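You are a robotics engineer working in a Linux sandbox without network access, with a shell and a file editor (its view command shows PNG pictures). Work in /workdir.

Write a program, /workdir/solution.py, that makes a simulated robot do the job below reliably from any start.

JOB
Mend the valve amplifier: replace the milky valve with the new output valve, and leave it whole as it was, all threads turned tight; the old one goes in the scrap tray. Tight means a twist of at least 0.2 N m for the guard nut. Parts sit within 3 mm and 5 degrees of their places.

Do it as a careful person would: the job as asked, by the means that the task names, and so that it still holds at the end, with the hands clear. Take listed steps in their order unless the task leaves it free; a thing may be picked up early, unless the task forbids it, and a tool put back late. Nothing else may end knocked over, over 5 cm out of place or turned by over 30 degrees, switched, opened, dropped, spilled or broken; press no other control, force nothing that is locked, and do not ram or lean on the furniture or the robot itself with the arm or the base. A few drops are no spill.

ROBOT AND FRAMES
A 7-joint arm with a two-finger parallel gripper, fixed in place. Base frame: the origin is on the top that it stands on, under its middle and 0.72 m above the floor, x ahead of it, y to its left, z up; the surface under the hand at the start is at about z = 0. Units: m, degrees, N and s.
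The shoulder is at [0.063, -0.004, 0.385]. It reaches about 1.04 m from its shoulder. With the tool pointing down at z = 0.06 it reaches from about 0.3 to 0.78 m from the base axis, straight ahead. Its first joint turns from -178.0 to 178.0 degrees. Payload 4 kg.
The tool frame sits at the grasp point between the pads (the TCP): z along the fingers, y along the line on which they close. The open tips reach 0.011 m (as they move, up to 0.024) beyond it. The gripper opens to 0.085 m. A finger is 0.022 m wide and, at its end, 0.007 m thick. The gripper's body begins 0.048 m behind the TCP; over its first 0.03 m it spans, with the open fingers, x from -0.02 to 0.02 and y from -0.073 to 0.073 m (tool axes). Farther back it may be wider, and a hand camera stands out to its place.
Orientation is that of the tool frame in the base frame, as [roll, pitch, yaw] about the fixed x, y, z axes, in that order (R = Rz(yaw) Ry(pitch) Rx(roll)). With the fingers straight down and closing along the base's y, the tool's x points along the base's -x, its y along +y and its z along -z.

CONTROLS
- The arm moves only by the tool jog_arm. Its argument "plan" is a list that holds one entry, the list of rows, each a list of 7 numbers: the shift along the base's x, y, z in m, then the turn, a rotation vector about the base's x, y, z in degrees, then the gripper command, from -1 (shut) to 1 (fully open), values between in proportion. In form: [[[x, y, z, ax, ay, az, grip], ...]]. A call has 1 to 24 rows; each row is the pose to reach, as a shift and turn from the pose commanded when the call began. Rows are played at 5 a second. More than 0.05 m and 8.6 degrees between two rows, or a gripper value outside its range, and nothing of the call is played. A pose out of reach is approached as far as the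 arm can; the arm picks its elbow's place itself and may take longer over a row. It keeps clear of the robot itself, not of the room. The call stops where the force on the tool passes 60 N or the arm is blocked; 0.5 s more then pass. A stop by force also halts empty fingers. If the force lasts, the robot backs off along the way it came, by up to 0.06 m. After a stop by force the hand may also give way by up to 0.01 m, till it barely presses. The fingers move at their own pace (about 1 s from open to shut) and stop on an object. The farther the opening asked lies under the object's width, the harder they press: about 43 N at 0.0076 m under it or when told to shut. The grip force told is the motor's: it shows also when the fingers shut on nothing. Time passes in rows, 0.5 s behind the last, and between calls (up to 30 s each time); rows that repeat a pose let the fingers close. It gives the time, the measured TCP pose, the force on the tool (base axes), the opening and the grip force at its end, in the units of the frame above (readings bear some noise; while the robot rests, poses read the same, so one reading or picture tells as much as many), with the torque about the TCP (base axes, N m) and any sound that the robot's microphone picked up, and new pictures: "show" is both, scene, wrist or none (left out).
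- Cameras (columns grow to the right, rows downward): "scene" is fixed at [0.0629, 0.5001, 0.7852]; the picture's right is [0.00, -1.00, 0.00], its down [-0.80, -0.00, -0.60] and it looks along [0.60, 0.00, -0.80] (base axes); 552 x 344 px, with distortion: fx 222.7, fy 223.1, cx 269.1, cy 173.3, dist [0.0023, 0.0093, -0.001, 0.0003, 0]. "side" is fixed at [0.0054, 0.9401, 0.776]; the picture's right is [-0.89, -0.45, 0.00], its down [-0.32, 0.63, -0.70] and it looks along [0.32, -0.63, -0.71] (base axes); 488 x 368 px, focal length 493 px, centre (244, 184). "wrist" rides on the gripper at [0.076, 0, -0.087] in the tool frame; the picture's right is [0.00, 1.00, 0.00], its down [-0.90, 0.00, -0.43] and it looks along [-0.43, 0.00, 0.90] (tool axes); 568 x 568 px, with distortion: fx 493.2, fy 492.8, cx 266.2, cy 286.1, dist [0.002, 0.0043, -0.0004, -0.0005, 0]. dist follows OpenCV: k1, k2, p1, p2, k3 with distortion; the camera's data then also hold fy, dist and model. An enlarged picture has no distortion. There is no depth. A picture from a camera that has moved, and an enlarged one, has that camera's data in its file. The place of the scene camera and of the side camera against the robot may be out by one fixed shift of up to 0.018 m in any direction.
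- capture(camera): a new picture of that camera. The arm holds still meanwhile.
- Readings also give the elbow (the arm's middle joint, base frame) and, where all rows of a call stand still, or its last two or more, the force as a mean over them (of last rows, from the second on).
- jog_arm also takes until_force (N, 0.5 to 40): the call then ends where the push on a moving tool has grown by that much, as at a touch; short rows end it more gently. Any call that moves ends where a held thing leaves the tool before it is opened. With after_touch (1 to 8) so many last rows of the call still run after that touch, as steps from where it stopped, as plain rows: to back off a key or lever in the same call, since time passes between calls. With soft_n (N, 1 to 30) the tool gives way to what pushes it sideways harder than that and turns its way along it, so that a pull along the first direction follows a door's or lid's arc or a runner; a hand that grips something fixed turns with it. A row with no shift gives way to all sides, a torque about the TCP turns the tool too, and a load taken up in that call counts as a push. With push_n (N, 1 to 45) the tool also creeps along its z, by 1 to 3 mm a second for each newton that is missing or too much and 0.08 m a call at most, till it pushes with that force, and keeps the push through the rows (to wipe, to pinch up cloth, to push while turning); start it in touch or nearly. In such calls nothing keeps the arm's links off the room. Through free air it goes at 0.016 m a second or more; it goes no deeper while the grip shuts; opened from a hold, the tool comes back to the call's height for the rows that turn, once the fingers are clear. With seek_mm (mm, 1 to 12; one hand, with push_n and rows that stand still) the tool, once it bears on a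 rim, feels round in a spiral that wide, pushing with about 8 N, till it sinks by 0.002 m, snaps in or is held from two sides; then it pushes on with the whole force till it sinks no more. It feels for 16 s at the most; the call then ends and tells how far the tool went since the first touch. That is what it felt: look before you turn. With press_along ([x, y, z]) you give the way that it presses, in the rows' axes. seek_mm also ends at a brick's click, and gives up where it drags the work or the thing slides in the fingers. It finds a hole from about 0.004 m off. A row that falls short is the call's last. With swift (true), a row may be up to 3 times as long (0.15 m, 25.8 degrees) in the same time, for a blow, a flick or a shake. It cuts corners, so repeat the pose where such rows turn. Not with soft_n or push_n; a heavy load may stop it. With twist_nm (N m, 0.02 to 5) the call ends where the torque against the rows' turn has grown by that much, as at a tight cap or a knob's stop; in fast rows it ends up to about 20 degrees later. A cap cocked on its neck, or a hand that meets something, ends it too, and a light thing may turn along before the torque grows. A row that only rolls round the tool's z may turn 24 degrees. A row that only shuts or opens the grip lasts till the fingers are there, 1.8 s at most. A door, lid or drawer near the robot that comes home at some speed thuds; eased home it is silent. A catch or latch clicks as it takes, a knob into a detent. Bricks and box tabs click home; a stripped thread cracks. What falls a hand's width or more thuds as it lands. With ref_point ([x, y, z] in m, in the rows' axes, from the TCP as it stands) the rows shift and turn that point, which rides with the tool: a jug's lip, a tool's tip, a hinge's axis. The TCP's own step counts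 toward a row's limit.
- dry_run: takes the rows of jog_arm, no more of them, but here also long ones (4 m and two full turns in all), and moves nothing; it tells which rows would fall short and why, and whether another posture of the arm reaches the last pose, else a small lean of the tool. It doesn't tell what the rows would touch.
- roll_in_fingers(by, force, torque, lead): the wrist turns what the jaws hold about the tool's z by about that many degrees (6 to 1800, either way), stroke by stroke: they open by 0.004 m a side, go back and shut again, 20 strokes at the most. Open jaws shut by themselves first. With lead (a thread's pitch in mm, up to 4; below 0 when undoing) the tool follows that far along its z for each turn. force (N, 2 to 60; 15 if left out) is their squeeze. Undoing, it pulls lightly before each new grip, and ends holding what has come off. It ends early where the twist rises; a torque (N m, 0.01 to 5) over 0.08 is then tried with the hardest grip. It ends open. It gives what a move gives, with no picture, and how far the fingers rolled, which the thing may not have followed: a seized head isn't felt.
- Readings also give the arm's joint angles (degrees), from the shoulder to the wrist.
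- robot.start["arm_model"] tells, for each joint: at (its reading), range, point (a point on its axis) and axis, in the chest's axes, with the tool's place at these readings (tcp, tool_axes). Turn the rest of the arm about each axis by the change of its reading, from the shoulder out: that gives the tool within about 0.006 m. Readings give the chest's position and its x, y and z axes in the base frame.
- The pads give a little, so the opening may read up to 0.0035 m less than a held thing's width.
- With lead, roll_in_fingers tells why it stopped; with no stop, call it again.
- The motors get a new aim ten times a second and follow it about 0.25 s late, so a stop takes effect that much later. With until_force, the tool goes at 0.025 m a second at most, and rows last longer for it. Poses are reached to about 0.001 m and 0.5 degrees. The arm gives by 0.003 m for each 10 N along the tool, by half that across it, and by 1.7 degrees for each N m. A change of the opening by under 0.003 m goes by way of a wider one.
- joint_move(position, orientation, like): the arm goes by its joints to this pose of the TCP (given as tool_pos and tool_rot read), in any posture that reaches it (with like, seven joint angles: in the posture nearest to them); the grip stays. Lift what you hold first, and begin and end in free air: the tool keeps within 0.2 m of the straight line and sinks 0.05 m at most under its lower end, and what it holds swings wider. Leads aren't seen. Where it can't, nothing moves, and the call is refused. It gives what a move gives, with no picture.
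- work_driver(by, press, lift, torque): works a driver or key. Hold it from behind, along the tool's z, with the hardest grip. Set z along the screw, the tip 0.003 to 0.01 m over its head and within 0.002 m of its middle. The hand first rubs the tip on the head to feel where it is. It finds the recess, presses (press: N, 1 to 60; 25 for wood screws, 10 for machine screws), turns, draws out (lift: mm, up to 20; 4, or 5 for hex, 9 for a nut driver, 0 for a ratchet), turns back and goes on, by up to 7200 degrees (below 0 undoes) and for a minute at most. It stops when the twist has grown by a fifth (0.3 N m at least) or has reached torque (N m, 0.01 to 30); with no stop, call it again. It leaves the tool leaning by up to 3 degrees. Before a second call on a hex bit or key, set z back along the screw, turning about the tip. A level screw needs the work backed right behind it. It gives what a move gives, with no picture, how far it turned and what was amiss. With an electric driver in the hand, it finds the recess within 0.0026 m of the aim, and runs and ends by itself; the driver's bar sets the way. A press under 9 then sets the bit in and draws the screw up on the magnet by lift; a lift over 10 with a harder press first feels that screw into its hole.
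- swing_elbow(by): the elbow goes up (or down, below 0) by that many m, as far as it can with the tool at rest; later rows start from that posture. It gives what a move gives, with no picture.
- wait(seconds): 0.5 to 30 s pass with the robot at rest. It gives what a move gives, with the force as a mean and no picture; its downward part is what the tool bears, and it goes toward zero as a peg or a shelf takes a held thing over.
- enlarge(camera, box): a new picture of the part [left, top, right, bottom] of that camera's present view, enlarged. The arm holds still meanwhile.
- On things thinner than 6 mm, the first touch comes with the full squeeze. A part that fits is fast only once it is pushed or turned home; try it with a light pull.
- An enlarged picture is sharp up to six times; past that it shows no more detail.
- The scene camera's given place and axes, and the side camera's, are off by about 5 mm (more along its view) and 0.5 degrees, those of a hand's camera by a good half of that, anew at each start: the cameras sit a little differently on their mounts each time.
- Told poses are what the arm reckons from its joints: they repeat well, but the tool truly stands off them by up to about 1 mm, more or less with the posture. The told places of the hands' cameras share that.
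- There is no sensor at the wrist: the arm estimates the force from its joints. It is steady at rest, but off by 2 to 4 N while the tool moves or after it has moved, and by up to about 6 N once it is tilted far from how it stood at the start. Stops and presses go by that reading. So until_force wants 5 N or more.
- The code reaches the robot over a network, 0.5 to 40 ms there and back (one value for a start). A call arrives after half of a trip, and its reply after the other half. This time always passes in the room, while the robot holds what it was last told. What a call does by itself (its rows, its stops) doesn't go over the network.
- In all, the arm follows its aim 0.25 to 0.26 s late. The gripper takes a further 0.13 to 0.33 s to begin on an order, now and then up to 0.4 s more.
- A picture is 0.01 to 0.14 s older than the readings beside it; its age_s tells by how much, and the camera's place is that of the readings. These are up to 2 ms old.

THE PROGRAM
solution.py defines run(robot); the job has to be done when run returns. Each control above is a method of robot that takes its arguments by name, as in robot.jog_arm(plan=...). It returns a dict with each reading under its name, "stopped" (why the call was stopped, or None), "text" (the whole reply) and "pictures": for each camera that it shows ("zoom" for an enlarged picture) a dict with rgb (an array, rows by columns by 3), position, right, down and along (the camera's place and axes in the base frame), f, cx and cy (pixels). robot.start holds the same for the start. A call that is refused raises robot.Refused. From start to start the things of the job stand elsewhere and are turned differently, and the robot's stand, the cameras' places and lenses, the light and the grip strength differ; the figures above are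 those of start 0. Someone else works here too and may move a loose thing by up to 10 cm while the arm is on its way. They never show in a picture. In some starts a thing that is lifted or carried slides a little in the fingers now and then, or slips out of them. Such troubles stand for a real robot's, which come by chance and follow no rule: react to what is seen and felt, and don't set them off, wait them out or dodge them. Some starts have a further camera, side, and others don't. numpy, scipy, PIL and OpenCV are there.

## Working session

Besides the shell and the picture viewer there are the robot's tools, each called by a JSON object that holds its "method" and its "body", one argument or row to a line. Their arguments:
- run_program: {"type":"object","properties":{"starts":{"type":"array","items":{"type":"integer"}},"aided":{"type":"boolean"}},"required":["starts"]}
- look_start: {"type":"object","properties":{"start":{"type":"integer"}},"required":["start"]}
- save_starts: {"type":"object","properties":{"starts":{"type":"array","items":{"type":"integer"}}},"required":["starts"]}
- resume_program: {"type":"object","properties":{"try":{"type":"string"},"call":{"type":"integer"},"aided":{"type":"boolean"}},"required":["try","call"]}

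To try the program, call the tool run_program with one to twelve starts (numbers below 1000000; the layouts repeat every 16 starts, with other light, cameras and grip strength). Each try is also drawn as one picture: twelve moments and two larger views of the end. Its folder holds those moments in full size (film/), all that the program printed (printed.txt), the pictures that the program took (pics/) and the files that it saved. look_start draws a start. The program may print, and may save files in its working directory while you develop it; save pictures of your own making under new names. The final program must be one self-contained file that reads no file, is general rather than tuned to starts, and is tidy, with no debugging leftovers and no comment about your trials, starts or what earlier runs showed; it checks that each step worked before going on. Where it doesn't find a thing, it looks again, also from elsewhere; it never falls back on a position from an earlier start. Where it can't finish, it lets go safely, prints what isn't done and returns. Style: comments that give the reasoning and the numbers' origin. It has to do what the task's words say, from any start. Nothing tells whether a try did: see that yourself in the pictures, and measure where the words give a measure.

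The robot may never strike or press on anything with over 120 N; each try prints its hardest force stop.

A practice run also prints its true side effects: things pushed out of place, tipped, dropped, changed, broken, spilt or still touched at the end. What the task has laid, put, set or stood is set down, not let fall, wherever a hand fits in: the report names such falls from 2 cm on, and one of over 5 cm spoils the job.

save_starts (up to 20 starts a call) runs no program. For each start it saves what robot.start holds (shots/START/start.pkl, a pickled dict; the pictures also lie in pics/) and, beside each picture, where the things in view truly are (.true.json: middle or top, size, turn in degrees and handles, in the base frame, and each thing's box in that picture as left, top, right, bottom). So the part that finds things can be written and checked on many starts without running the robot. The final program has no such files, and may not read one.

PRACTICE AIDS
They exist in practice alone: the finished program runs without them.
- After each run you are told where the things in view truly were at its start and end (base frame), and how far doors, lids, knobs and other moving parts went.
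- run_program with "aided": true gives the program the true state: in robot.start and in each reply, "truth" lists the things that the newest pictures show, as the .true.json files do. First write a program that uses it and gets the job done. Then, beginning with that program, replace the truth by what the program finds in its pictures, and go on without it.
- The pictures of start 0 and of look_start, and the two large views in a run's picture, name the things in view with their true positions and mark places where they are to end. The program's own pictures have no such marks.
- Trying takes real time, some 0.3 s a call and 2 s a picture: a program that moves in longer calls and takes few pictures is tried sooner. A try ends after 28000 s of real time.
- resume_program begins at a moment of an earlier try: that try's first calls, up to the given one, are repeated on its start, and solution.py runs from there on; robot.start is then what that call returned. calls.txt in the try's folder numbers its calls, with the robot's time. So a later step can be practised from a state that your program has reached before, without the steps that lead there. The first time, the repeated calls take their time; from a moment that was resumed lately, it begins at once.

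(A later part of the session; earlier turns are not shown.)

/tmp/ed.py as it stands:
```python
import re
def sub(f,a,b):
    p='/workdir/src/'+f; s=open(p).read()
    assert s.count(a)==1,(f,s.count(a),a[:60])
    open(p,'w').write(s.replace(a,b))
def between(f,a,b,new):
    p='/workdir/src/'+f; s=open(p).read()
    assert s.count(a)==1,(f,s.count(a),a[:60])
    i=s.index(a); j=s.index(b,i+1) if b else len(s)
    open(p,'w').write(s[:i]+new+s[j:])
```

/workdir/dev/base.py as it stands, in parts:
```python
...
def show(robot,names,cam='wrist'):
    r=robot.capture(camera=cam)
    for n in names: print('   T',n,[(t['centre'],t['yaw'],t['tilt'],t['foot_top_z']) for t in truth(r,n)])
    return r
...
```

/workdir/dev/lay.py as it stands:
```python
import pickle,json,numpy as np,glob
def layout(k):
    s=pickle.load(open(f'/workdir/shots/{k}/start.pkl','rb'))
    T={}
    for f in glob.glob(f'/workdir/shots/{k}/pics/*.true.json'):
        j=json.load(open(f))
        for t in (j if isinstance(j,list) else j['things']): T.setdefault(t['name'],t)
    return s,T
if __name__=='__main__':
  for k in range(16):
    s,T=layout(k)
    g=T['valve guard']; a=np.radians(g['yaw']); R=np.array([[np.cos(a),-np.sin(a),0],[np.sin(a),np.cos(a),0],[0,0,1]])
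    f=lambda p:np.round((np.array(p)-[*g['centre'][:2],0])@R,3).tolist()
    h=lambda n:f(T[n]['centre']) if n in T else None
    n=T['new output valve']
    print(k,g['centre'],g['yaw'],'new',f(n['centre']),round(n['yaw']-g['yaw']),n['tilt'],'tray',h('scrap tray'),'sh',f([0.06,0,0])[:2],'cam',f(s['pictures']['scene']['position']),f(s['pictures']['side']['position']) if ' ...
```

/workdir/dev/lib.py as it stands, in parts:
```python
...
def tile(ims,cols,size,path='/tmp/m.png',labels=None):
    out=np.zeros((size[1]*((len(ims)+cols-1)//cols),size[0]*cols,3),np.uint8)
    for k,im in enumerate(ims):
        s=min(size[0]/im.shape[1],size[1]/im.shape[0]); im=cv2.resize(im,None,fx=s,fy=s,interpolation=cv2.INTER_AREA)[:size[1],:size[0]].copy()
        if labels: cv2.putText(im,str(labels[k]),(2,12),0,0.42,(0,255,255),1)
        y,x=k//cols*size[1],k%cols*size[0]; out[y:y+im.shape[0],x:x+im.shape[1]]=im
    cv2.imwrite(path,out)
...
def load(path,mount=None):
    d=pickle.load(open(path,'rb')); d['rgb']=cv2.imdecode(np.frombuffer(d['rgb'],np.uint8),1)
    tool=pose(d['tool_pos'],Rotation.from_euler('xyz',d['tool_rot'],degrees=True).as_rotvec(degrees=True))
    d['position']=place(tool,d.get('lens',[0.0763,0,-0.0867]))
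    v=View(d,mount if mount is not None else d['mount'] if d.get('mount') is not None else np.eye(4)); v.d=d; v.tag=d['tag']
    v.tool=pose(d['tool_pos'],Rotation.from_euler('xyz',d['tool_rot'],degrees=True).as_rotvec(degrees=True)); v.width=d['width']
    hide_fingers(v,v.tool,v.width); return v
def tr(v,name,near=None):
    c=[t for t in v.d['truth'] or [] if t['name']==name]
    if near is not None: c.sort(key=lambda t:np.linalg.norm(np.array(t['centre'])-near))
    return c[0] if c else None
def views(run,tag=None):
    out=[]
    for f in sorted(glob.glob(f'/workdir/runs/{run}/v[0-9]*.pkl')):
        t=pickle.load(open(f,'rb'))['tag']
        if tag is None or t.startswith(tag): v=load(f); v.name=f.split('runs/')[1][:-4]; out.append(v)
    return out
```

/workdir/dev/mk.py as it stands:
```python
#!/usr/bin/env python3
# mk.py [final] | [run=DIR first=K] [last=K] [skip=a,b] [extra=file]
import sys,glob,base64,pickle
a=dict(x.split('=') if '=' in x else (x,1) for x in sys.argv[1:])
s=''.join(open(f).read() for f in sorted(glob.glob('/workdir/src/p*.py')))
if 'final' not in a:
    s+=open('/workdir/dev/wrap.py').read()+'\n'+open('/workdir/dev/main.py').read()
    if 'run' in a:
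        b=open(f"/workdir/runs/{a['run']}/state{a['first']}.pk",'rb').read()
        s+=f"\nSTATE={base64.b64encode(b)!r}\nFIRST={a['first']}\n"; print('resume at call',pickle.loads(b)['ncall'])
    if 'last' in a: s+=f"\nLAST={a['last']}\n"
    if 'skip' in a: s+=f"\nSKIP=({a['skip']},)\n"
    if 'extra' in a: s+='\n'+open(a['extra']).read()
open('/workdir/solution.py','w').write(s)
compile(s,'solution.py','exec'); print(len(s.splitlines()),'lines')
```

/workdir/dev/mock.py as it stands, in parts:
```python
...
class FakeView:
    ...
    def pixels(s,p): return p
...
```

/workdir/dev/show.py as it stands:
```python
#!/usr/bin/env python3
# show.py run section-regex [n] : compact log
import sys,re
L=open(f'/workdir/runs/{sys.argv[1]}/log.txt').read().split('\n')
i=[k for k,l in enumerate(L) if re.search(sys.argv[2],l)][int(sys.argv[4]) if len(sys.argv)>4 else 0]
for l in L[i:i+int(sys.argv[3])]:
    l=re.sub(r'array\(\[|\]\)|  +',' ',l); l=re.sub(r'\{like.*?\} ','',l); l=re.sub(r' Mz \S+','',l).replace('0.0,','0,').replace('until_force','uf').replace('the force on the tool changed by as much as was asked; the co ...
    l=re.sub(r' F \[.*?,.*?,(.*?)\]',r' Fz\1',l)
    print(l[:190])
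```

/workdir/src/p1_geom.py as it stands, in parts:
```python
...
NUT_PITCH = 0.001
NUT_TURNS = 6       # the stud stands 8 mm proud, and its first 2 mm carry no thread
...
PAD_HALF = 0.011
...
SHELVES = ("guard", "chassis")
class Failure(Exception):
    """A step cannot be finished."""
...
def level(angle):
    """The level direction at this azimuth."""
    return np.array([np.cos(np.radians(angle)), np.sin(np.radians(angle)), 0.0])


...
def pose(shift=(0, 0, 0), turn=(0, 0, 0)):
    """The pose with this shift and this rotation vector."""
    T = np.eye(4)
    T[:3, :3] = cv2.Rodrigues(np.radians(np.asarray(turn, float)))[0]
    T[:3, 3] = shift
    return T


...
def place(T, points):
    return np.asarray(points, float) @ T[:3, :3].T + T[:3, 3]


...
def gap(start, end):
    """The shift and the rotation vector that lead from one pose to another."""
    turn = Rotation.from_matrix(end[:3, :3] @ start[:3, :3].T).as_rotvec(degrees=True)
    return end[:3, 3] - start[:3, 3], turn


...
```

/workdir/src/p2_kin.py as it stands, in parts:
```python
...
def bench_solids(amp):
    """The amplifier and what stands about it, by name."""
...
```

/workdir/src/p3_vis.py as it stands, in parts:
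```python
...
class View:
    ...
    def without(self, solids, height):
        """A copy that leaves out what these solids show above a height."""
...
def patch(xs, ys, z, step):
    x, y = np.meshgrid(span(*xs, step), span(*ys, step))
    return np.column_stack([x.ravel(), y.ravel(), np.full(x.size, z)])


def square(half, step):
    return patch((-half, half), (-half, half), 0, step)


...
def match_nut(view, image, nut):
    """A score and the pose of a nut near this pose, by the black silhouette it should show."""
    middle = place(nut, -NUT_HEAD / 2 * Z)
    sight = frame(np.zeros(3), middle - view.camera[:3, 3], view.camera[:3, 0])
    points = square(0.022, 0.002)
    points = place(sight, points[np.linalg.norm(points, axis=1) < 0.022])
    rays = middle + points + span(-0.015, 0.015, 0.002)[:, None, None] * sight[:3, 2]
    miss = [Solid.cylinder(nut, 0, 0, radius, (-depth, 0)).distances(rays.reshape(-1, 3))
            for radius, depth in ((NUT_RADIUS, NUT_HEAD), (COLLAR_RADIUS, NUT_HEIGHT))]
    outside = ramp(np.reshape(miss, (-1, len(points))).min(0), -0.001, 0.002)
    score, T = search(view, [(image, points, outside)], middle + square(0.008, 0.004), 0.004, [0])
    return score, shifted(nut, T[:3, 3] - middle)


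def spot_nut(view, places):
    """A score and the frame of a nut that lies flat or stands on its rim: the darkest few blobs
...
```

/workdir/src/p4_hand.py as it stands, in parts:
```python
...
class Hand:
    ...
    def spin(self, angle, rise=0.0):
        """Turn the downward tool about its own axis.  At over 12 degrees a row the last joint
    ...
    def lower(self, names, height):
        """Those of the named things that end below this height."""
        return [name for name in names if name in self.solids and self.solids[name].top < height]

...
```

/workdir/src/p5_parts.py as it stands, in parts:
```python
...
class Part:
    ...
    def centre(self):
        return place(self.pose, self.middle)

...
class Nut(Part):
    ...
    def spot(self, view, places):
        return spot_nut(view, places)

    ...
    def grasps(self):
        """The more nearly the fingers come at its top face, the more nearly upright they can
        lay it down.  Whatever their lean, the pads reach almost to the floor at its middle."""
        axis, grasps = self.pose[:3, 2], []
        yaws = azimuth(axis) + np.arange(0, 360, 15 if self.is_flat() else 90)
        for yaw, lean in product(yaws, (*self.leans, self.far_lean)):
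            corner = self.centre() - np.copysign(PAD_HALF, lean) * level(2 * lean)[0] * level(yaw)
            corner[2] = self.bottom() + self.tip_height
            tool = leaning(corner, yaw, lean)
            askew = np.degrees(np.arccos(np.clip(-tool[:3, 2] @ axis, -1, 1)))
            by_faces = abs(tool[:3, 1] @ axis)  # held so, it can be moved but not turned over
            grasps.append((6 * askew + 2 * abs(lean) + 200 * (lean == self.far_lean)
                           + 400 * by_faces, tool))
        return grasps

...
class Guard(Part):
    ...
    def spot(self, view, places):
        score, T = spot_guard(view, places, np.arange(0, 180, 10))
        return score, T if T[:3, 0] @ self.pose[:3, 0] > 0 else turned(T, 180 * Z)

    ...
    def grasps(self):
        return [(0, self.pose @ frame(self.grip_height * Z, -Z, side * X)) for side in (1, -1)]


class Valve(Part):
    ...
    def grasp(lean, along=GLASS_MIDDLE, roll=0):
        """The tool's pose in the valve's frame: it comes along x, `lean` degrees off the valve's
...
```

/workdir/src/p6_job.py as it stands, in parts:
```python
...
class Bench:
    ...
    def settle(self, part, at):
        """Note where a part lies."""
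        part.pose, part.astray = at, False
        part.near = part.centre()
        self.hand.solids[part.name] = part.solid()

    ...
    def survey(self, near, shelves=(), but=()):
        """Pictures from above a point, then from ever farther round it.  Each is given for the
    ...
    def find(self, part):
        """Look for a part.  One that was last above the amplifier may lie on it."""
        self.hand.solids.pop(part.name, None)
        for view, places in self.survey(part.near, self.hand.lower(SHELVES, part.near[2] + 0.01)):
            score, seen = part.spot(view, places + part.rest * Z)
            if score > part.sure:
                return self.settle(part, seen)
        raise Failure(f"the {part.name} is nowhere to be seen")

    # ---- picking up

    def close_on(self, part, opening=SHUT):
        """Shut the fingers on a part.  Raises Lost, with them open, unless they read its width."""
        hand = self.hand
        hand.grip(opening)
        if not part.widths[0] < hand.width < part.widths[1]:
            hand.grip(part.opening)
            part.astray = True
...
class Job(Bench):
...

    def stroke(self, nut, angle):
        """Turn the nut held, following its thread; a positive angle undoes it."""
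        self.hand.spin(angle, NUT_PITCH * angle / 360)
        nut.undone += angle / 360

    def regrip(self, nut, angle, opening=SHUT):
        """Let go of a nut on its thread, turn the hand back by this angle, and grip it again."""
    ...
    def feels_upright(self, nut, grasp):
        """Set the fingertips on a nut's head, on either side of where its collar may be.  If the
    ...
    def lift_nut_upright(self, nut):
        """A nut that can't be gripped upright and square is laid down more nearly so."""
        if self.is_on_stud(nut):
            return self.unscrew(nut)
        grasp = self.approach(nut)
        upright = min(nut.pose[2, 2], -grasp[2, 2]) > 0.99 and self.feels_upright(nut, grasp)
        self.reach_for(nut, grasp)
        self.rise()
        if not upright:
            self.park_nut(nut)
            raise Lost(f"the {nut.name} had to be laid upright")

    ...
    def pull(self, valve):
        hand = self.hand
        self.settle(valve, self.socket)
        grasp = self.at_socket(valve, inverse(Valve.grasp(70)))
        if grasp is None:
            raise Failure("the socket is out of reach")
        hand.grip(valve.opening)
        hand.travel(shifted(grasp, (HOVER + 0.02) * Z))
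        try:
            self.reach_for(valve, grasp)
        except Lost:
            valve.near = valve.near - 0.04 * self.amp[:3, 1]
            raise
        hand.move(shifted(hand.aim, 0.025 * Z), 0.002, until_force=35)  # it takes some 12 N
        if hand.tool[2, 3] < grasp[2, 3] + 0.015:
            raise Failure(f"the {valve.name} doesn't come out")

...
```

```bash
cd /workdir; python3 dev/show.py 025_start8 '===== 1 S' 42 | cut -c1-175; cat > /tmp/t4.py <<'E'
exec(open('/workdir/dev/lib.py').read())
vs=views('025_start10','find')
print([v.name[-3:] for v in vs])
ims=[]
for v in vs[1:4]:
    ims.append(np.clip(v.rgb[...,::-1]*1.5,0,255).astype(np.uint8))
    t=tr(v,'guard nut',np.array([0.281,0.606,0.174])); p=v.pixels(np.array(t['centre'])).astype(int)
    ims.append(cv2.resize(ims[-1][max(p[1]-50,0):p[1]+50,max(p[0]-50,0):p[0]+50],None,fx=4,fy=4))
tile(ims[:4],4,(320,320))
E
python3 /tmp/t4.py; python3 dev/show.py 025_start10 '===== 0 G' 24 | grep spot
```

```text
# ===== 1 S
165 jog_a t339 {n: 6,end: [0,0,160,0,0,0,0]} | [403.8,291.7,225.6] [179.8,-0.1,44.8] Fz-1.1 w 0.024 51.3 [39,31,-2,101,2,48,3] 
166 joint t341 | [519.7,180.7,224.7] [180,0,21.6] Fz0.0 w 0.024 52.0 [21,36,0,92,0,52,0] 
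167 jog_a t341 {n: 1,end: [0,0,-12.2,0,0,0,0]} | [519.5,180.7,213.3] [180,0,21.7] Fz-0.2 w 0.024 51.7 [21,37,0,93,0,51,0] 
168 jog_a t342 {n: 1,end: [0,0,0,0,0,0,36]} | [519.4,180.7,213.4] [180,0,21.7] Fz-0.38 w 0.0357 0.0 [21,37,0,93,0,51,0] 
169 jog_a t344 {uf: 15,n: 8,end: [0,0,40,0,0,0,36]} | [520.1,181.1,253.8] [180,0,21.7] Fz0.2 w 0.0357 0.0 [21,33,0,90,0,57,0] 
# feel short -0.5
# > find second nut
170 joint t347 | [502.8,180.7,357.0] [177.9,-20.9,22.5] Fz0.3 w 0.0357 0.1 [24,12,0,106,4,41,-4] 
171 jog_a t348 {n: 1,end: [0,0,0,0,0,0,85]} | [502.7,180.8,357.0] [177.9,-20.9,22.5] Fz0.24 w 0.0852 0.1 [24,12,0,106,4,41,-4] 
172 capture find
# spot second nut 0.92 65 true-est [ 0.38 -0.03 3.5 ] tilt 0
# > unscrew second nut
173 jog_a t350 {n: 1,end: [0,0,0,0,0,0,36]} | [502.7,180.8,356.9] [177.9,-20.9,22.5] Fz-0.07 w 0.036 0.1 [24,12,0,106,4,41,-4] 
174 joint t352 | [520.3,180.4,233.0] [-179.7,-0.1,21.4] Fz1.6 w 0.036 0.1 [20,35,-1,92,0,54,0] 
175 jog_a t354 {n: 8,end: [0,0,0,-0,-0,-90,36]} | [519.7,181.4,234.3] [-179.9,-0.1,-68.7] Fz1.3 w 0.036 0.2 [36,36,23,92,-16,55,-76] 
176 jog_a t357 {uf: 7,n: 12,end: [0,0,-34.0,0,0,0,36]} | [520.3,181.2,199.3] [-180,-0.1,-68.5] Fz2.1 w 0.036 0.1 [35,39,22,94,-17,50,-75] 
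# feel short -0.2
177 jog_a t358 {n: 1,end: [0,0,0,0,0,0,0]} | [520.1,181.2,199.3] [179.9,-0.1,-68.5] Fz2.14 w 0.024 51.4 [35,39,22,94,-17,50,-75] 
178 jog_a t362 {n: 15,end: [0,0,0.5,0,0,180,0]} | [520.3,180.7,199.7] [179.9,-0.2,111.5] Fz1.4 w 0.024 51.1 [5,41,-26,93,22,51,72] 
179 jog_a t363 {uf: 6,n: 7,end: [0,0,12.0,0,0,0,0]} | [520.3,180.7,199.7] [179.9,-0.2,111.6] Fz0.8 w 0.024 51.5 [5,41,-26,93,22,51,72] stopped in row 3: FORCE pose now lies on
180 jog_a t364 {uf: 6,n: 7,end: [0,0,12.3,0,0,0,0]} | [520.3,180.7,199.7] [179.9,-0.2,111.5] Fz0.4 w 0.024 52.1 [5,41,-26,93,22,51,72] stopped in row 3: FORCE pose now lies on
# feel short 12.3
181 jog_a t365 {n: 1,end: [0,0,0.3,0,0,0,0]} | [520.3,180.7,199.7] [179.9,-0.2,111.5] Fz0.5 w 0.024 51.7 [5,41,-26,93,22,51,72] 
182 jog_a t366 {n: 1,end: [0,0,0,0,0,0,36]} | [520.3,180.8,199.7] [179.9,-0.2,111.5] Fz0.7 w 0.036 0.0 [5,41,-26,93,22,51,72] 
183 jog_a t369 {n: 15,end: [-0,-0,-1.0,-0,-0,-180,36]} | [520.6,181.4,198.9] [-180,0.1,-68.7] Fz1.3 w 0.036 0.0 [35,39,22,94,-18,50,-75] 
184 jog_a t371 {n: 1,end: [0,0,0,0,0,0,0]} | [520.2,181.1,199.5] [-180,0,-68.7] Fz0.96 w 0.024 52.0 [35,39,22,94,-18,50,-75] 
185 jog_a t374 {n: 15,end: [0,0,0.5,0,0,180,0]} | [520.1,181.4,199.3] [180,-0.2,111.5] Fz0.7 w 0.024 52.0 [5,41,-27,93,22,51,72] 
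186 jog_a t375 {uf: 6,n: 7,end: [0,0,12.0,0,0,0,0]} | [520.1,181.4,199.3] [-179.9,-0.2,111.3] Fz0.6 w 0.024 51.2 [5,41,-27,93,22,52,72] stopped in row 3: FORCE pose now lies o
187 jog_a t377 {uf: 6,n: 7,end: [0,0,12.2,0,0,0,0]} | [520.1,181.4,199.3] [-179.8,-0.2,111.3] Fz1.6 w 0.024 51.7 [5,41,-27,92,22,52,72] stopped in row 3: FORCE pose now lies o
# feel short 12.2
188 jog_a t377 {n: 1,end: [0,0,0.2,0,0,0,0]} | [520.1,181.4,199.3] [-179.8,-0.2,111.3] Fz1.3 w 0.024 52.2 [5,41,-27,92,22,52,72] 
189 jog_a t378 {n: 1,end: [0,0,0,0,0,0,36]} | [520,181.4,199.3] [179.9,0.2,111.3] Fz1.5 w 0.036 0.1 [5,41,-27,93,22,51,71] 
190 jog_a t382 {n: 15,end: [-0,-0,-0.5,-0,-0,-180,36]} | [520.4,181.5,199.1] [179.9,0,-68.8] Fz-0.1 w 0.036 0.0 [35,39,22,94,-17,50,-75] 
191 jog_a t383 {n: 1,end: [0,0,0,0,0,0,0]} | [520.1,181.2,199.0] [179.9,0,-68.8] Fz0.05 w 0.024 51.9 [35,39,21,94,-17,50,-75] 
192 jog_a t387 {n: 15,end: [0,0,0.5,0,0,180,0]} | [520.1,181.1,199.3] [179.9,0,111.6] Fz1.3 w 0.024 52.0 [4,41,-27,93,23,51,71] 
193 jog_a t388 {uf: 6,n: 7,end: [0,0,12.0,0,0,0,0]} | [520.1,181.1,199.3] [179.9,0,111.3] Fz-0.2 w 0.024 51.9 [4,41,-27,93,23,51,71] stopped in row 3: FORCE pose now lies on t
194 jog_a t389 {uf: 6,n: 7,end: [0,0,12.2,0,0,0,0]} | [520.1,181.1,199.3] [179.9,0,111.3] Fz-0.3 w 0.024 51.9 [4,41,-27,93,23,51,71] stopped in row 3: FORCE pose now lies on t
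# feel short 12.2
195 jog_a t390 {n: 1,end: [0,0,0.2,0,0,0,0]} | [520.1,181.1,199.3] [179.9,0,111.3] Fz-0.4 w 0.024 51.9 [4,41,-27,93,23,51,71] 
196 jog_a t391 {n: 1,end: [0,0,0,0,0,0,36]} | [520.2,181.1,199.2] [179.9,0,111.3] Fz-0.65 w 0.036 0.1 [4,41,-27,93,23,51,71] 
197 jog_a t394 {n: 15,end: [-0,-0,-0.5,-0,-0,-180,36]} | [520.3,180.9,199.1] [-179.9,0.1,-68.7] Fz1.0 w 0.036 0.0 [34,39,21,94,-17,50,-75] 
['019', '089', '109', '112', '115', '118', '122', '125', '129', '134', '139', '142', '146', '149', '153', '157', '160', '167', '172']
# spot second nut 0.73 52 true-est [-0.33 -0.58 -0.5 ] tilt 13
# spot second nut 0.61 34 true-est [ 3.67 -1.69 96. ] tilt 13
# spot second nut 0.00 33 true-est [290. 385. 176.5] tilt 0
# spot second nut 0.65 212 true-est [-7. 52.98 -5. ] tilt 13
# spot second nut 0.61 212 true-est [ 3.67 -1.69 96. ] tilt 13
# spot second nut 0.61 1518 true-est [-16.78 -72.58 152. ] tilt 13
# spot second nut 0.57 4 true-est [-111.89 -11.24 96. ] tilt 13
# spot second nut 0.61 89 true-est [-113.22 -23.69 152. ] tilt 13
# spot second nut 0.00 0 true-est [290. 385. 176.5] tilt 0
# spot second nut 0.57 40 true-est [-113. -12.13 96. ] tilt 13
# spot second nut 0.60 785 true-est [-111.22 -23.69 152. ] tilt 13Traceback (most recent call last):
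  File "/tmp/t4.py", line 8, in <module>
    ims.append(cv2.resize(ims[-1][max(p[1]-50,0):p[1]+50,max(p[0]-50,0):p[0]+50],None,fx=4,fy=4))
               ~~~~~~~~~~^^^^^^^^^^^^^^^^^^^^^^^^^^^^^^^^^^^^^^^^^^^^^^^^^^^^^^^^^^^^^^^^^^^^^^^
cv2.error: OpenCV(4.12.0) /io/opencv/modules/imgproc/src/resize.cpp:4208: error: (-215:Assertion failed) !ssize.empty() in function 'resize'
```

View /tmp/m.png

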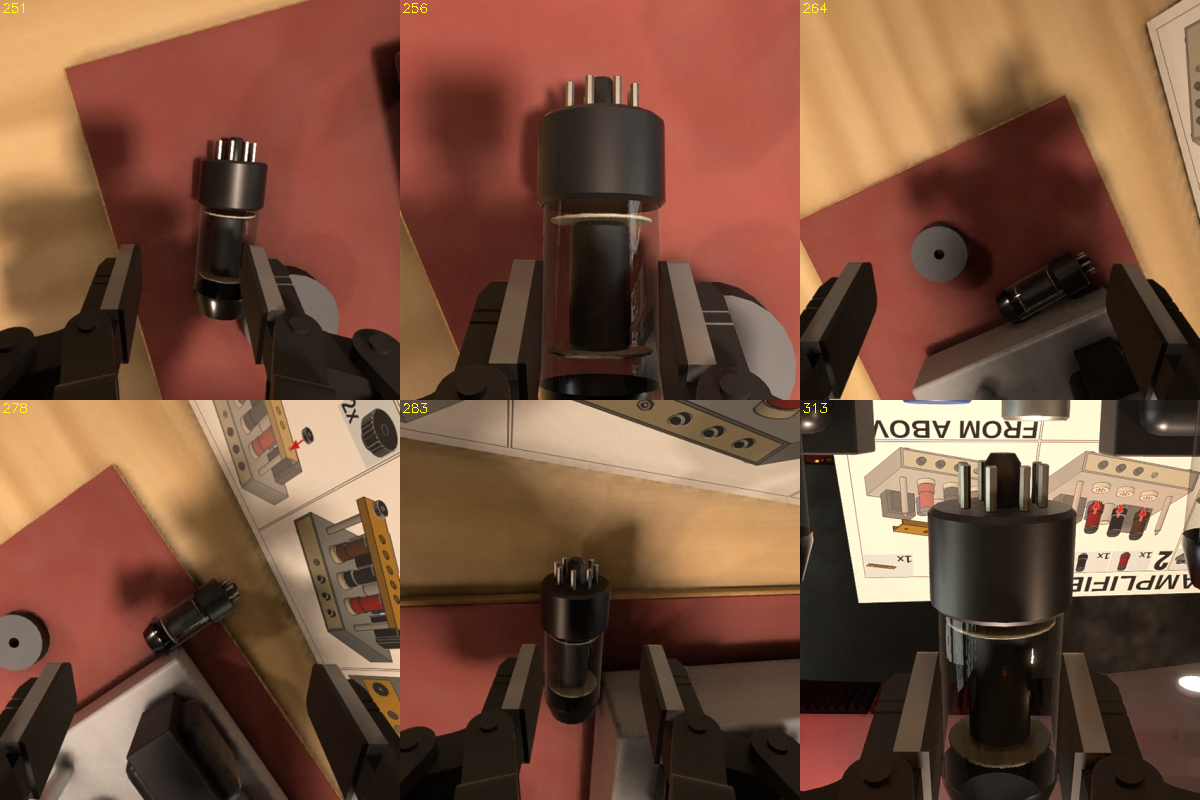

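```bash
cd /workdir; grep -v '^#' runs/025_start8/log.txt | awk '$1>=74 && $1<=83 || $1>=177 && $1<=187 || $1>=341' | sed 's/stopped in row/STOP/; s/: the force.*//; s/until_force/uf/; s/0\.0,/0,/g' | cut -c1-190; cat > /tmp/t4.py <<'E'
exec(open('/workdir/dev/lib.py').read())
ims=[]
for n in (109,112):
    v=load(f'/workdir/runs/025_start10/v{n}.pkl')
    ims.append(np.clip(v.rgb[...,::-1]*1.5,0,255).astype(np.uint8))
    p=v.pixels(np.array([0.281,0.606,0.174])).astype(int)
    if (p>0).all() and (p<568).all(): ims.append(cv2.resize(ims[-1][max(p[1]-50,0):p[1]+50,max(p[0]-50,0):p[0]+50],None,fx=4,fy=4))
tile(ims[:4],4,(320,320))
E
python3 /tmp/t4.py
```

```text
74 jog_a t170 {uf: 6,n: 7,end: [0,0,12.0,0,0,0,0]} | [520.4,180.4,199.8] [179.9,0,111.4] F [1.2,1.1,0.4] Mz -0.02 w 0.024 52.4 [4,41,-27,93,23,51,71] STOP 3
75 jog_a t171 {uf: 6,n: 6,end: [0,0,11.7,0,0,0,0]} | [520.3,180.4,199.8] [179.9,0,111.4] F [1.4,0.9,0.8] Mz -0.08 w 0.024 51.8 [4,41,-27,93,23,51,71] STOP 3
76 jog_a t172 {n: 1,end: [0,0,-0.3,0,0,0,0]} | [520.3,180.4,199.8] [179.9,0,111.4] F [1.4,1.2,0.8] Mz -0.09 w 0.024 51.2 [4,41,-27,93,23,51,71] 
77 jog_a t173 {n: 1,end: [0,0,0,0,0,0,36]} | [520,180.5,199.6] [179.9,0,111.4] F [1.15,1.08,1.22] Mz -0.12 w 0.036 0.0 [4,41,-27,93,23,51,71] 
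78 jog_a t177 {n: 15,end: [-0,-0,-0.5,-0,-0,-180,36]} | [520.6,180.7,199.0] [180,0.1,-68.5] F [0.4,1.5,0.0] Mz -0.1 w 0.036 0.1 [34,39,21,94,-17,50,-75] 
79 jog_a t179 {n: 1,end: [0,0,0,0,0,0,0]} | [520.3,180.6,199.0] [179.9,0.1,-68.5] F [-0.24,0.92,-0.04] Mz -0.1 w 0.024 51.8 [34,39,21,94,-17,50,-75] 
80 jog_a t183 {n: 15,end: [0,0,0.5,0,0,180,0]} | [520.4,180.7,199.0] [180,0.1,111.5] F [2.9,0.9,-0.1] Mz -0.06 w 0.024 51.7 [4,42,-28,93,23,52,71] 
81 jog_a t185 {uf: 6,n: 7,end: [0,0,12.0,0,0,0,0]} | [520.3,180.6,211.4] [179.9,0.1,111.4] F [0.2,2.8,-1.5] Mz -0.15 w 0.024 51.7 [4,40,-28,92,23,53,71] 
82 jog_a t186 {n: 1,end: [0,0,16.0,0,0,0,0]} | [519.7,180.6,227.9] [180,0.1,111.4] F [0.7,2.0,-0.8] Mz -0.14 w 0.024 51.8 [4,39,-29,91,22,56,72] 
83 joint t189 {like: [16,36,-19,94,15,53,33]} | [478.6,222.1,222.0] [-179.3,1.1,73.7] F [1.4,-0.4,1.5] Mz 0.04 w 0.024 51.9 [16,36,-19,95,14,53,34] 
177 jog_a t358 {n: 1,end: [0,0,0,0,0,0,0]} | [520.1,181.2,199.3] [179.9,-0.1,-68.5] F [1.49,1.93,2.14] Mz 0.1 w 0.024 51.4 [35,39,22,94,-17,50,-75] 
178 jog_a t362 {n: 15,end: [0,0,0.5,0,0,180,0]} | [520.3,180.7,199.7] [179.9,-0.2,111.5] F [1.9,2.0,1.4] Mz -0.13 w 0.024 51.1 [5,41,-26,93,22,51,72] 
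179 jog_a t363 {uf: 6,n: 7,end: [0,0,12.0,0,0,0,0]} | [520.3,180.7,199.7] [179.9,-0.2,111.6] F [1.6,2.1,0.8] Mz -0.11 w 0.024 51.5 [5,41,-26,93,22,51,72] STOP 3
180 jog_a t364 {uf: 6,n: 7,end: [0,0,12.3,0,0,0,0]} | [520.3,180.7,199.7] [179.9,-0.2,111.5] F [1.0,2.2,0.4] Mz -0.1 w 0.024 52.1 [5,41,-26,93,22,51,72] STOP 3
181 jog_a t365 {n: 1,end: [0,0,0.3,0,0,0,0]} | [520.3,180.7,199.7] [179.9,-0.2,111.5] F [1.4,2.4,0.5] Mz -0.12 w 0.024 51.7 [5,41,-26,93,22,51,72] 
182 jog_a t366 {n: 1,end: [0,0,0,0,0,0,36]} | [520.3,180.8,199.7] [179.9,-0.2,111.5] F [1.46,2.82,0.7] Mz -0.13 w 0.036 0.0 [5,41,-26,93,22,51,72] 
183 jog_a t369 {n: 15,end: [-0,-0,-1.0,-0,-0,-180,36]} | [520.6,181.4,198.9] [-180,0.1,-68.7] F [0.1,1.2,1.3] Mz 0.0 w 0.036 0.0 [35,39,22,94,-18,50,-75] 
184 jog_a t371 {n: 1,end: [0,0,0,0,0,0,0]} | [520.2,181.1,199.5] [-180,0,-68.7] F [1.19,0.84,0.96] Mz 0.03 w 0.024 52.0 [35,39,22,94,-18,50,-75] 
185 jog_a t374 {n: 15,end: [0,0,0.5,0,0,180,0]} | [520.1,181.4,199.3] [180,-0.2,111.5] F [1.3,1.8,0.7] Mz -0.19 w 0.024 52.0 [5,41,-27,93,22,51,72] 
186 jog_a t375 {uf: 6,n: 7,end: [0,0,12.0,0,0,0,0]} | [520.1,181.4,199.3] [-179.9,-0.2,111.3] F [1.9,1.3,0.6] Mz -0.17 w 0.024 51.2 [5,41,-27,93,22,52,72] STOP 3
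187 jog_a t377 {uf: 6,n: 7,end: [0,0,12.2,0,0,0,0]} | [520.1,181.4,199.3] [-179.8,-0.2,111.3] F [2.0,2.3,1.6] Mz -0.19 w 0.024 51.7 [5,41,-27,92,22,52,72] STOP 3
341 jog_a t654 {uf: 6,n: 7,end: [0,0,12.3,0,0,0,0]} | [519.8,180.6,199.2] [179.9,0.1,111.4] F [1.5,-0.3,0.1] Mz -0.06 w 0.024 51.8 [4,42,-29,93,24,52,70] STOP 3
342 jog_a t655 {n: 1,end: [0,0,0.3,0,0,0,0]} | [519.8,180.6,199.2] [179.9,0.1,111.4] F [1.5,-0.1,0.1] Mz -0.06 w 0.024 51.9 [4,42,-29,93,24,52,70] 
343 jog_a t656 {n: 1,end: [0,0,0,0,0,0,36]} | [519.8,180.6,199.2] [179.9,0.1,111.4] F [1.78,-0.72,-0.26] Mz -0.11 w 0.036 0.0 [4,42,-29,93,24,52,70] 
344 jog_a t660 {n: 15,end: [-0,-0,-0.5,-0,-0,-180,36]} | [520.8,180.6,199.6] [-179.8,0.1,-68.5] F [-0.5,2.4,-0.6] Mz -0.12 w 0.036 0.0 [33,39,19,94,-16,50,-76] 
345 jog_a t662 {n: 1,end: [0,0,0,0,0,0,0]} | [520,180.8,199.7] [-179.9,0.2,-68.5] F [-0.96,1.12,0.23] Mz -0.13 w 0.024 51.8 [33,39,19,94,-16,50,-76] 
Traceback (most recent call last):
  File "solution.py", line 1969, in run
    try: t0=r.t; msgs=fetch()
                      ~~~~~^^
  File "solution.py", line 1946, in fetch
    try: job.lift_nut_upright(nut); return msgs
         ~~~~~~~~~~~~~~~~~~~~^^^^^
  File "solution.py", line 1574, in lift_nut_upright
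    return self.unscrew(nut)
           ~~~~~~~~~~~~^^^^^
  File "solution.py", line 1880, in g
    try: out=_f(*a,**k)
             ~~^^^^^^^^
  File "solution.py", line 1532, in unscrew
    raise Failure(f"the {nut.name} doesn't come off")
<run_path>.Failure: the second nut doesn't come off
```

View /tmp/m.png

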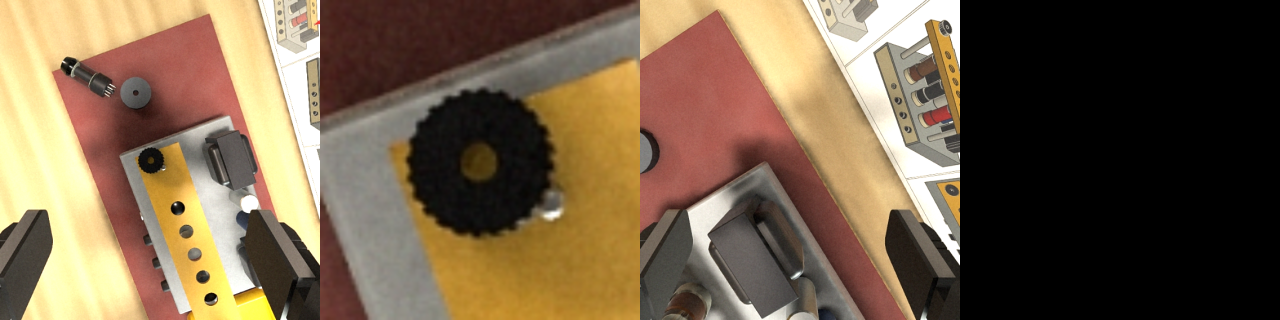

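```bash
cd /workdir; for r in runs/02[12]_*; do n=$(grep -n '> unscrew' $r/log.txt | tail -n +2 | cut -d: -f1); for i in $n; do echo == $r $i; sed -n "$((i-1)),$((i+16))p" $r/log.txt | sed 's/stopped in row/STOP/; s/: the force.*//; s/until_force/uf/; s/0\.0,/0,/g; s/\[[0-9,-]*\] *$//' | cut -c1-150; done; done | head -70; grep -n -i "heard" runs/025_start8/log.txt | cut -c1-30,150-260 | head
```

```text
== runs/022_start0 239
# spot first nut 0.88 76 true-est [-0.19 -0.12  3.5 ] tilt 0
# > unscrew first nut
182 jog_a t385 {n: 1,end: [0,0,0,0,0,0,36]} | [277.9,290,356.9] [179.1,-20.7,-8.9] F [-0.5,-0.23,-0.34] Mz -0.01 w 0.0364 0.1 
183 joint t387 {like: [66,12,2,113,16,54,-60]} | [278.1,288.6,311.0] [172.9,-11.3,12.9] F [-0.2,-0.6,0.9] Mz 0.17 w 0.0364 0.1 
184 joint t389 {like: [58,17,1,115,8,48,-30]} | [281.6,288.0,270.4] [174.6,-3.1,32.5] F [-1.9,-0.7,0.0] Mz 0.1 w 0.0364 0.0 
185 joint t392 {like: [51,22,0,116,0,42,0]} | [291.5,285.0,233.2] [179.9,0,51.0] F [-0.5,-1.5,0.5] Mz 0.17 w 0.0364 0.1 
186 jog_a t394 {n: 8,end: [0,0,0,-0,-0,-90,36]} | [291.2,285.0,233.6] [-179.9,0.1,-39.4] F [-0.8,-0.3,-0.8] Mz 0.05 w 0.0364 0.0 
187 jog_a t397 {uf: 7,n: 12,end: [0,0,-34.0,0,0,0,36]} | [291.4,285.0,199.2] [-180,0.1,-39.1] F [-0.7,-1.8,-0.7] Mz 0.19 w 0.0364 0.1 
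# feel short -0.3
188 jog_a t398 {n: 1,end: [0,0,0,0,0,0,0]} | [291.2,284.8,199.3] [-180,0.1,-39.1] F [-1.02,-2.11,-0.43] Mz 0.11 w 0.024 42.7 
189 jog_a t402 {n: 15,end: [0,0,0.5,0,0,180,0]} | [291.2,285.0,199.7] [-179.9,0.1,141.1] F [-2.9,-1.6,0.2] Mz 0.17 w 0.024 43.2 
190 jog_a t403 {uf: 6,n: 7,end: [0,0,12.0,0,0,0,0]} | [291.2,285.0,199.7] [-180,0.1,140.9] F [-1.9,-1.3,-0.6] Mz 0.15 w 0.024 42.8 [28,30,-31,118,24,3
191 jog_a t404 {uf: 6,n: 7,end: [0,0,12.3,0,0,0,0]} | [291.3,285.2,200.1] [-179.8,0,140.9] F [-2.0,-1.8,-1.0] Mz 0.17 w 0.024 42.9 [28,30,-31,117,24,3
# feel short 11.9
192 jog_a t405 {n: 1,end: [0,0,-0.1,0,0,0,0]} | [291.1,285.0,200.0] [-179.8,0,140.9] F [-2.1,-1.9,-1.1] Mz 0.18 w 0.024 42.9 
193 jog_a t406 {n: 1,end: [0,0,0,0,0,0,36]} | [291.1,285.0,200.0] [-179.8,0,140.9] F [-2.18,-1.89,-1.01] Mz 0.21 w 0.036 0.0 
194 jog_a t410 {n: 15,end: [-0,-0,-1.0,-0,-0,-180,36]} | [291.4,285.2,199.3] [179.8,0,-39.3] F [-0.3,-1.1,-0.5] Mz 0.06 w 0.036 0.0 
195 jog_a t411 {n: 1,end: [0,0,0,0,0,0,0]} | [291.3,285.1,199.1] [179.7,0,-39.2] F [-0.37,-1.67,-0.11] Mz 0.05 w 0.024 43.0 
== runs/022_start10 370
# spot second nut 0.91 76 true-est [0.12 1.17 3.5 ] tilt 0
# > unscrew second nut
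263 jog_a t535 {n: 1,end: [0,0,0,0,0,0,36]} | [277.6,581.5,356.3] [177.9,-20.6,69.7] F [0.21,-0.51,-1.44] Mz 0.1 w 0.0355 0.0 
264 joint t537 {like: [69,53,0,54,0,73,0]} | [290,595.2,233.4] [-179.9,-0.2,68.9] F [-0.5,0.8,0.2] Mz 0.1 w 0.0355 0.0 
265 jog_a t539 {n: 8,end: [0,0,0,-0,-0,-90,36]} | [289.7,595.2,233.4] [-179.8,0.1,-21.0] F [-1.1,-0.8,-0.2] Mz 0.06 w 0.0355 0.0 
266 jog_a t542 {uf: 7,n: 12,end: [0,0,-34.0,0,0,0,36]} | [289.2,594.7,199.0] [-179.9,0.1,-20.9] F [-0.8,0.1,0.4] Mz 0.1 w 0.0355 0.0 
# feel short -0.5
267 jog_a t544 {n: 1,end: [0,0,0,0,0,0,0]} | [289.6,595.2,199.3] [-180,0.1,-20.9] F [-1.44,-1.03,0.84] Mz 0.11 w 0.024 50.3 
268 jog_a t547 {n: 15,end: [0,0,0.5,0,0,180,0]} | [288.6,595.5,199.6] [179.8,-0.2,159.1] F [-2.2,-0.1,-0.4] Mz 0.07 w 0.024 49.4 
269 jog_a t549 {uf: 6,n: 7,end: [0,0,12.0,0,0,0,0]} | [289.8,594.5,211.8] [179.8,-0.1,158.8] F [-0.1,-0.2,-1.7] Mz 0.14 w 0.024 49.7 
# feel short 0.2
# ===== 4 G
270 jog_a t550 {n: 1,end: [0,0,20,0,0,0,0]} | [289.6,594.6,231.7] [179.8,-0.1,158.8] F [-0.4,-0.6,-1.2] Mz 0.16 w 0.024 49.8 
271 joint t553 {like: [64,54,-12,55,10,73,40]} | [286.0,590.5,227.5] [-179.6,0.3,114.2] F [-0.9,-0.1,0.1] Mz 0.07 w 0.024 49.7 
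272 joint t556 {like: [69,53,0,56,0,72,0]} | [287.2,590.1,232.1] [-179.8,0.2,68.8] F [-0.7,0.9,-0.6] Mz 0.03 w 0.024 50.2 
273 jog_a t556 {n: 1,end: [0,0,-3.1,0,0,0,0]} | [287.1,590.6,228.5] [-179.8,0.2,68.9] F [-0.3,-0.4,0.8] Mz 0.0 w 0.024 49.6 
274 jog_a t558 {n: 1,end: [0,0,0,0,0,0,36]} | [287.1,590.6,228.7] [-179.8,0.2,68.9] F [-0.71,-0.39,0.62] Mz 0.01 w 0.036 0.0 
275 jog_a t560 {uf: 15,n: 8,end: [0,0,40,0,0,0,36]} | [287.5,591.2,269.2] [-179.8,0.1,68.9] F [-0.4,0.8,-1.4] Mz 0.02 w 0.036 0.0 
129:111 jog_a t239 {n: 5,end: 0,92,0,53,19] heard: thud
```

```bash
cd /workdir; for f in runs/01[789]_*/log.txt runs/02[0-5]_*/log.txt; do grep -n "left the tool" $f | cut -d: -f1 | while read i; do echo "== $f"; head -$i $f | grep -v '^#' | tail -3 | sed 's/stopped in row/STOP/; s/: the held.*//; s/until_force/uf/; s/0\.0,/0,/g; s/{like[^}]*}//; s/\] \[[^]]*\] F [^w]*w/] w/; s/ \[[0-9,-]*\] / /' | cut -c1-120; done; done | head -80
```

```text
== runs/018_start1/log.txt
297 jog_a t619 {uf: 15,n: 9,end: [0,0,40,0,0,0,0]} | [506.8,453.1,68.0] w 0.024 44.4 
298 jog_a t620 {n: 3,end: [0,0,80,0,0,0,0]} | [506.8,453.2,148.4] w 0.0 1.0 
299 jog_a t621 {uf: 15,n: 9,end: [0,0,40,0,0,0,0]} | [506.8,453.1,148.1] w 0.0 36.1 STOP 2
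== runs/020_start1/log.txt
108 jog_a t230 {n: 4,end: [0,0,-15.0,0,0,0,36]} | [549.3,496.4,25.7] w 0.0361 0.1 
109 jog_a t232 {n: 1,end: [0,0,0,0,0,0,0]} | [549.3,496.4,25.6] w 0.024 44.8 
110 jog_a t234 {n: 11,end: [0,0,120,0,0,0,0]} | [549.8,496.6,84.6] w 0.0 35.5 STOP 7
== runs/020_start1/log.txt
221 jog_a t376 {n: 4,end: [0,0,-70,0,0,-0,0]} | [556.3,488.4,54.8] w 0.0 5.5 
222 wait t378 {seconds: 1.5} | [556.2,488.4,55.2] w 0.0 35.1 
223 joint t379  | [556.2,488.3,54.9] w 0.0 35.2 stopped
== runs/020_start2/log.txt
80 jog_a t185 {uf: 6,n: 7,end: [0,0,12.0,0,0,0,0]} | [407.2,65.9,212.2] w 0.024 49.9 
81 jog_a t187 {uf: 15,n: 8,end: [0,0,40,0,0,0,0]} | [407.0,65.9,251.6] w 0.024 49.3 
82 joint t190  | [494.8,219.7,217.0] w 0.0 39.1 stopped
== runs/020_start5/log.txt
178 jog_a t299 {n: 4,end: [0,0,-15.0,0,0,0,36]} | [529.2,403.2,25.0] w 0.036 0.0 
179 jog_a t300 {n: 1,end: [0,0,0,0,0,0,0]} | [529.2,403.3,25.0] w 0.0251 36.6 
180 jog_a t303 {n: 11,end: [0,0,120,0,0,0,0]} | [529.0,403.1,127.7] w 0.0 29.1 STOP 11
== runs/020_start9/log.txt
80 jog_a t181 {n: 15,end: [0,0,0.5,0,0,180,0]} | [406.6,67.3,199.1] w 0.024 40.1 
81 jog_a t183 {uf: 6,n: 7,end: [0,0,12.0,0,0,0,0]} | [406.8,67.2,212.1] w 0.024 39.6 
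82 jog_a t185 {uf: 15,n: 9,end: [0,0,40,0,0,0,0]} | [405.9,67.2,236.5] w 0.0 30.4 STOP 8
== runs/021_start0/log.txt
123 jog_a t265 {n: 1,end: [0,0,0,0,0,0,36]} | [71.1,611.7,25.5] w 0.0364 0.1 
124 jog_a t266 {n: 2,end: [0,0,9.5,0,0,0,36]} | [70.8,611.0,34.7] w 0.0364 0.0 
125 jog_a t268 {n: 1,end: [0,0,0,0,0,0,0]} | [71.0,611.9,37.2] w 0.0 32.2 STOP 1
== runs/021_start0/log.txt
153 jog_a t317 {n: 1,end: [0,0,0,0,0,0,36]} | [34.8,604.1,25.4] w 0.036 0.1 
154 jog_a t318 {n: 2,end: [0,0,9.5,0,0,0,36]} | [34.8,603.7,34.9] w 0.036 0.2 
155 jog_a t320 {n: 1,end: [0,0,0,0,0,0,0]} | [36.5,603.4,34.3] w 0.0 34.3 STOP 1
== runs/021_start0/log.txt
346 jog_a t697 {n: 1,end: [0,0,0,0,0,0,36]} | [109.2,611.9,25.5] w 0.036 0.0 
347 jog_a t698 {n: 2,end: [0,0,9.5,0,0,0,36]} | [109.0,611.2,34.8] w 0.036 0.0 
348 jog_a t699 {n: 1,end: [0,0,0,0,0,0,0]} | [108.5,611.4,37.2] w 0.0 32.7 STOP 1
== runs/021_start0/log.txt
489 jog_a t990 {n: 1,end: [0,0,0,0,0,0,36]} | [71.4,609.4,25.5] w 0.0364 0.0 
490 jog_a t991 {n: 2,end: [0,0,9.5,0,0,0,36]} | [71.2,609.7,35.9] w 0.0364 0.0 
491 jog_a t993 {n: 1,end: [0,0,0,0,0,0,0]} | [69.3,609.6,37.0] w 0.0 31.4 STOP 1
== runs/022_start10/log.txt
216 jog_a t449 {uf: 15,n: 9,end: [0,0,40,0,0,0,0]} | [110.6,709.9,64.8] w 0.024 49.3 
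217 joint t451  | [108.9,709.4,228.8] w 0.0 38.7 heard: thud
218 jog_a t452 {uf: 15,n: 8,end: [0,0,40,0,0,0,0]} | [108.9,709.1,227.5] w 0.0 39.8 STOP 1
== runs/024_start18/log.txt
82 jog_a t186 {uf: 6,n: 7,end: [0,0,12.0,0,0,0,0]} | [407.7,66.1,211.4] w 0.0239 43.0 
83 jog_a t188 {n: 1,end: [0,0,15.9,0,0,0,0]} | [407.2,65.7,228.0] w 0.0231 0.6 
84 joint t190  | [408.2,69.7,227.5] w 0.0 33.2 stopped
== runs/024_start23/log.txt
151 jog_a t342 {uf: 6,n: 7,end: [0,0,12.0,0,0,0,0]} | [291.0,495.5,211.7] w 0.0239 49.7 
152 jog_a t344 {n: 1,end: [0,0,16.2,0,0,0,0]} | [291.5,495.3,227.9] w 0.0239 49.8 
153 joint t347  | [231.7,497.2,223.4] w 0.0 39.5 heard: thud, thud stopped
== runs/024_start23/log.txt
255 jog_a t552 {uf: 15,n: 8,end: [0,0,40,0,0,0,0]} | [332.5,625.6,79.7] w 0.0288 49.8 
256 enlarge measure
257 jog_a t555 {n: 9,end: [0,0,240,0,0,0,0]} | [332.8,627.1,279.7] w 0.0 36.5 heard: thud STOP 9
```

```bash
cd /workdir; cat > /tmp/e4.py <<'E'
exec(open('/tmp/ed.py').read())
sub('p6_job.py','''    def stroke(self, nut, angle):
        """Turn the nut held, following its thread; a positive angle undoes it."""
        self.hand.spin(angle, NUT_PITCH * angle / 360)
        nut.undone += angle / 360
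''','''    def stroke(self, nut, angle):
        """Turn the nut held, following its thread; a positive angle undoes it.  At the thread's
        end it is drawn up with about 5 N, or it would drop back in turn after turn."""
        nut.undone += angle / 360
        self.hand.spin(angle, NUT_PITCH * angle / 360 + 0.0015 * (nut.undone >= NUT_TURNS))
''')
sub('p6_job.py','''        upright = min(nut.pose[2, 2], -grasp[2, 2]) > 0.99 and self.feels_upright(nut, grasp)
''','''        upright = (min(nut.pose[2, 2], -grasp[2, 2]) > 0.99
                   and np.hypot(*gap(grasp, nut.pose)[0][:2]) < 0.001
                   and self.feels_upright(nut, grasp))
''')
sub('p5_parts.py','''        for yaw, lean in product(yaws, (*self.leans, self.far_lean)):
            corner = self.centre() - np.copysign(PAD_HALF, lean) * level(2 * lean)[0] * level(yaw)
''','''        for yaw, lean, aside in product(yaws, (*self.leans, self.far_lean), (0, 0.006, -0.006)):
            back = np.copysign(PAD_HALF, lean) * level(2 * lean)[0] + aside
            corner = self.centre() - back * level(yaw)
''')
sub('p5_parts.py','''            grasps.append((6 * askew + 2 * abs(lean) + 200 * (lean == self.far_lean)
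                           + 400 * by_faces, tool))
''','''            grasps.append((6 * askew + 2 * abs(lean) + 200 * (lean == self.far_lean)
                           + 200 * (aside != 0) + 400 * by_faces, tool))
''')
sub('p5_parts.py','''        lay it down.  Whatever their lean, the pads reach almost to the floor at its middle."""''',
'''        lay it down.  Whatever their lean, the pads reach almost to the floor at its middle,
        or a little to one side where it lies against a wall."""''')
sub('p3_vis.py','''    """A score and the pose of a nut near this pose, by the black silhouette it should show."""''',
'''    """A score and the pose of a nut near this pose, by the black silhouette it should show.
    Its middle is left out, since the floor or the stud may show in the bore."""''')
sub('p3_vis.py','''    points = place(sight, points[np.linalg.norm(points, axis=1) < 0.022])
''','''    radii = np.linalg.norm(points, axis=1)
    points = place(sight, points[(radii > 0.0045) & (radii < 0.022)])
''')
between('p6_job.py','''        """Look for a part.  One that''','''    # ---- picking up''','''        """Look for a part.  One that was last above the amplifier may lie on it.  If no picture
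        leaves it beyond doubt, the best match of all is tried."""
        self.hand.solids.pop(part.name, None)
        best = (part.sure - 0.1, None)
        for view, places in self.survey(part.near, self.hand.lower(SHELVES, part.near[2] + 0.01)):
            best = max(best, part.spot(view, places + part.rest * Z), key=lambda found: found[0])
            if best[0] > part.sure:
                break
        if best[1] is None:
            raise Failure(f"the {part.name} is nowhere to be seen")
        self.settle(part, best[1])

''')
E
python3 /tmp/e4.py; cat > /tmp/t5.py <<'E'
exec(open('/workdir/dev/lib.py').read())
# scores of true nuts and best false match, over saved search views
amp=None
for run,n,P in (('025_start10',109,[0.281,0.606,0.179]),):
    v=load(f'/workdir/runs/{run}/v{n}.pkl'); amp=pose([0.29,0.49,0],[0,0,-90]); S=bench_solids(amp)
    w=v.without([S['post',-0.105]],0.166)
    print(spot_nut(w,np.array(P)+square(0.02,0.006))[0],spot_nut(v,np.array(P)+square(0.02,0.006))[0])
    print('vents',spot_nut(w,np.array([0.29,0.49,0.179])+patch((-0.02,0.02),(-0.07,0.07),0,0.006))[0])
E
python3 /tmp/t5.py; grep -h "^# spot .* nut" runs/024*/log.txt | awk '{print $5}' | sort | uniq -c | tr '\n' ';'
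```

```text
0.7653363547315364 0.8259953732362535
vents 0.6325310411040805
      2 0.00;      2 0.57;      2 0.63;      1 0.87;      1 0.89;      1 0.90;      2 0.91;      3 0.92;      2 0.93;      1 0.94;      4 0.95;      5 0.96;
```

```bash
cd /workdir; python3 dev/mk.py extra=dev/e32.py
```

```text
1987 lines
```

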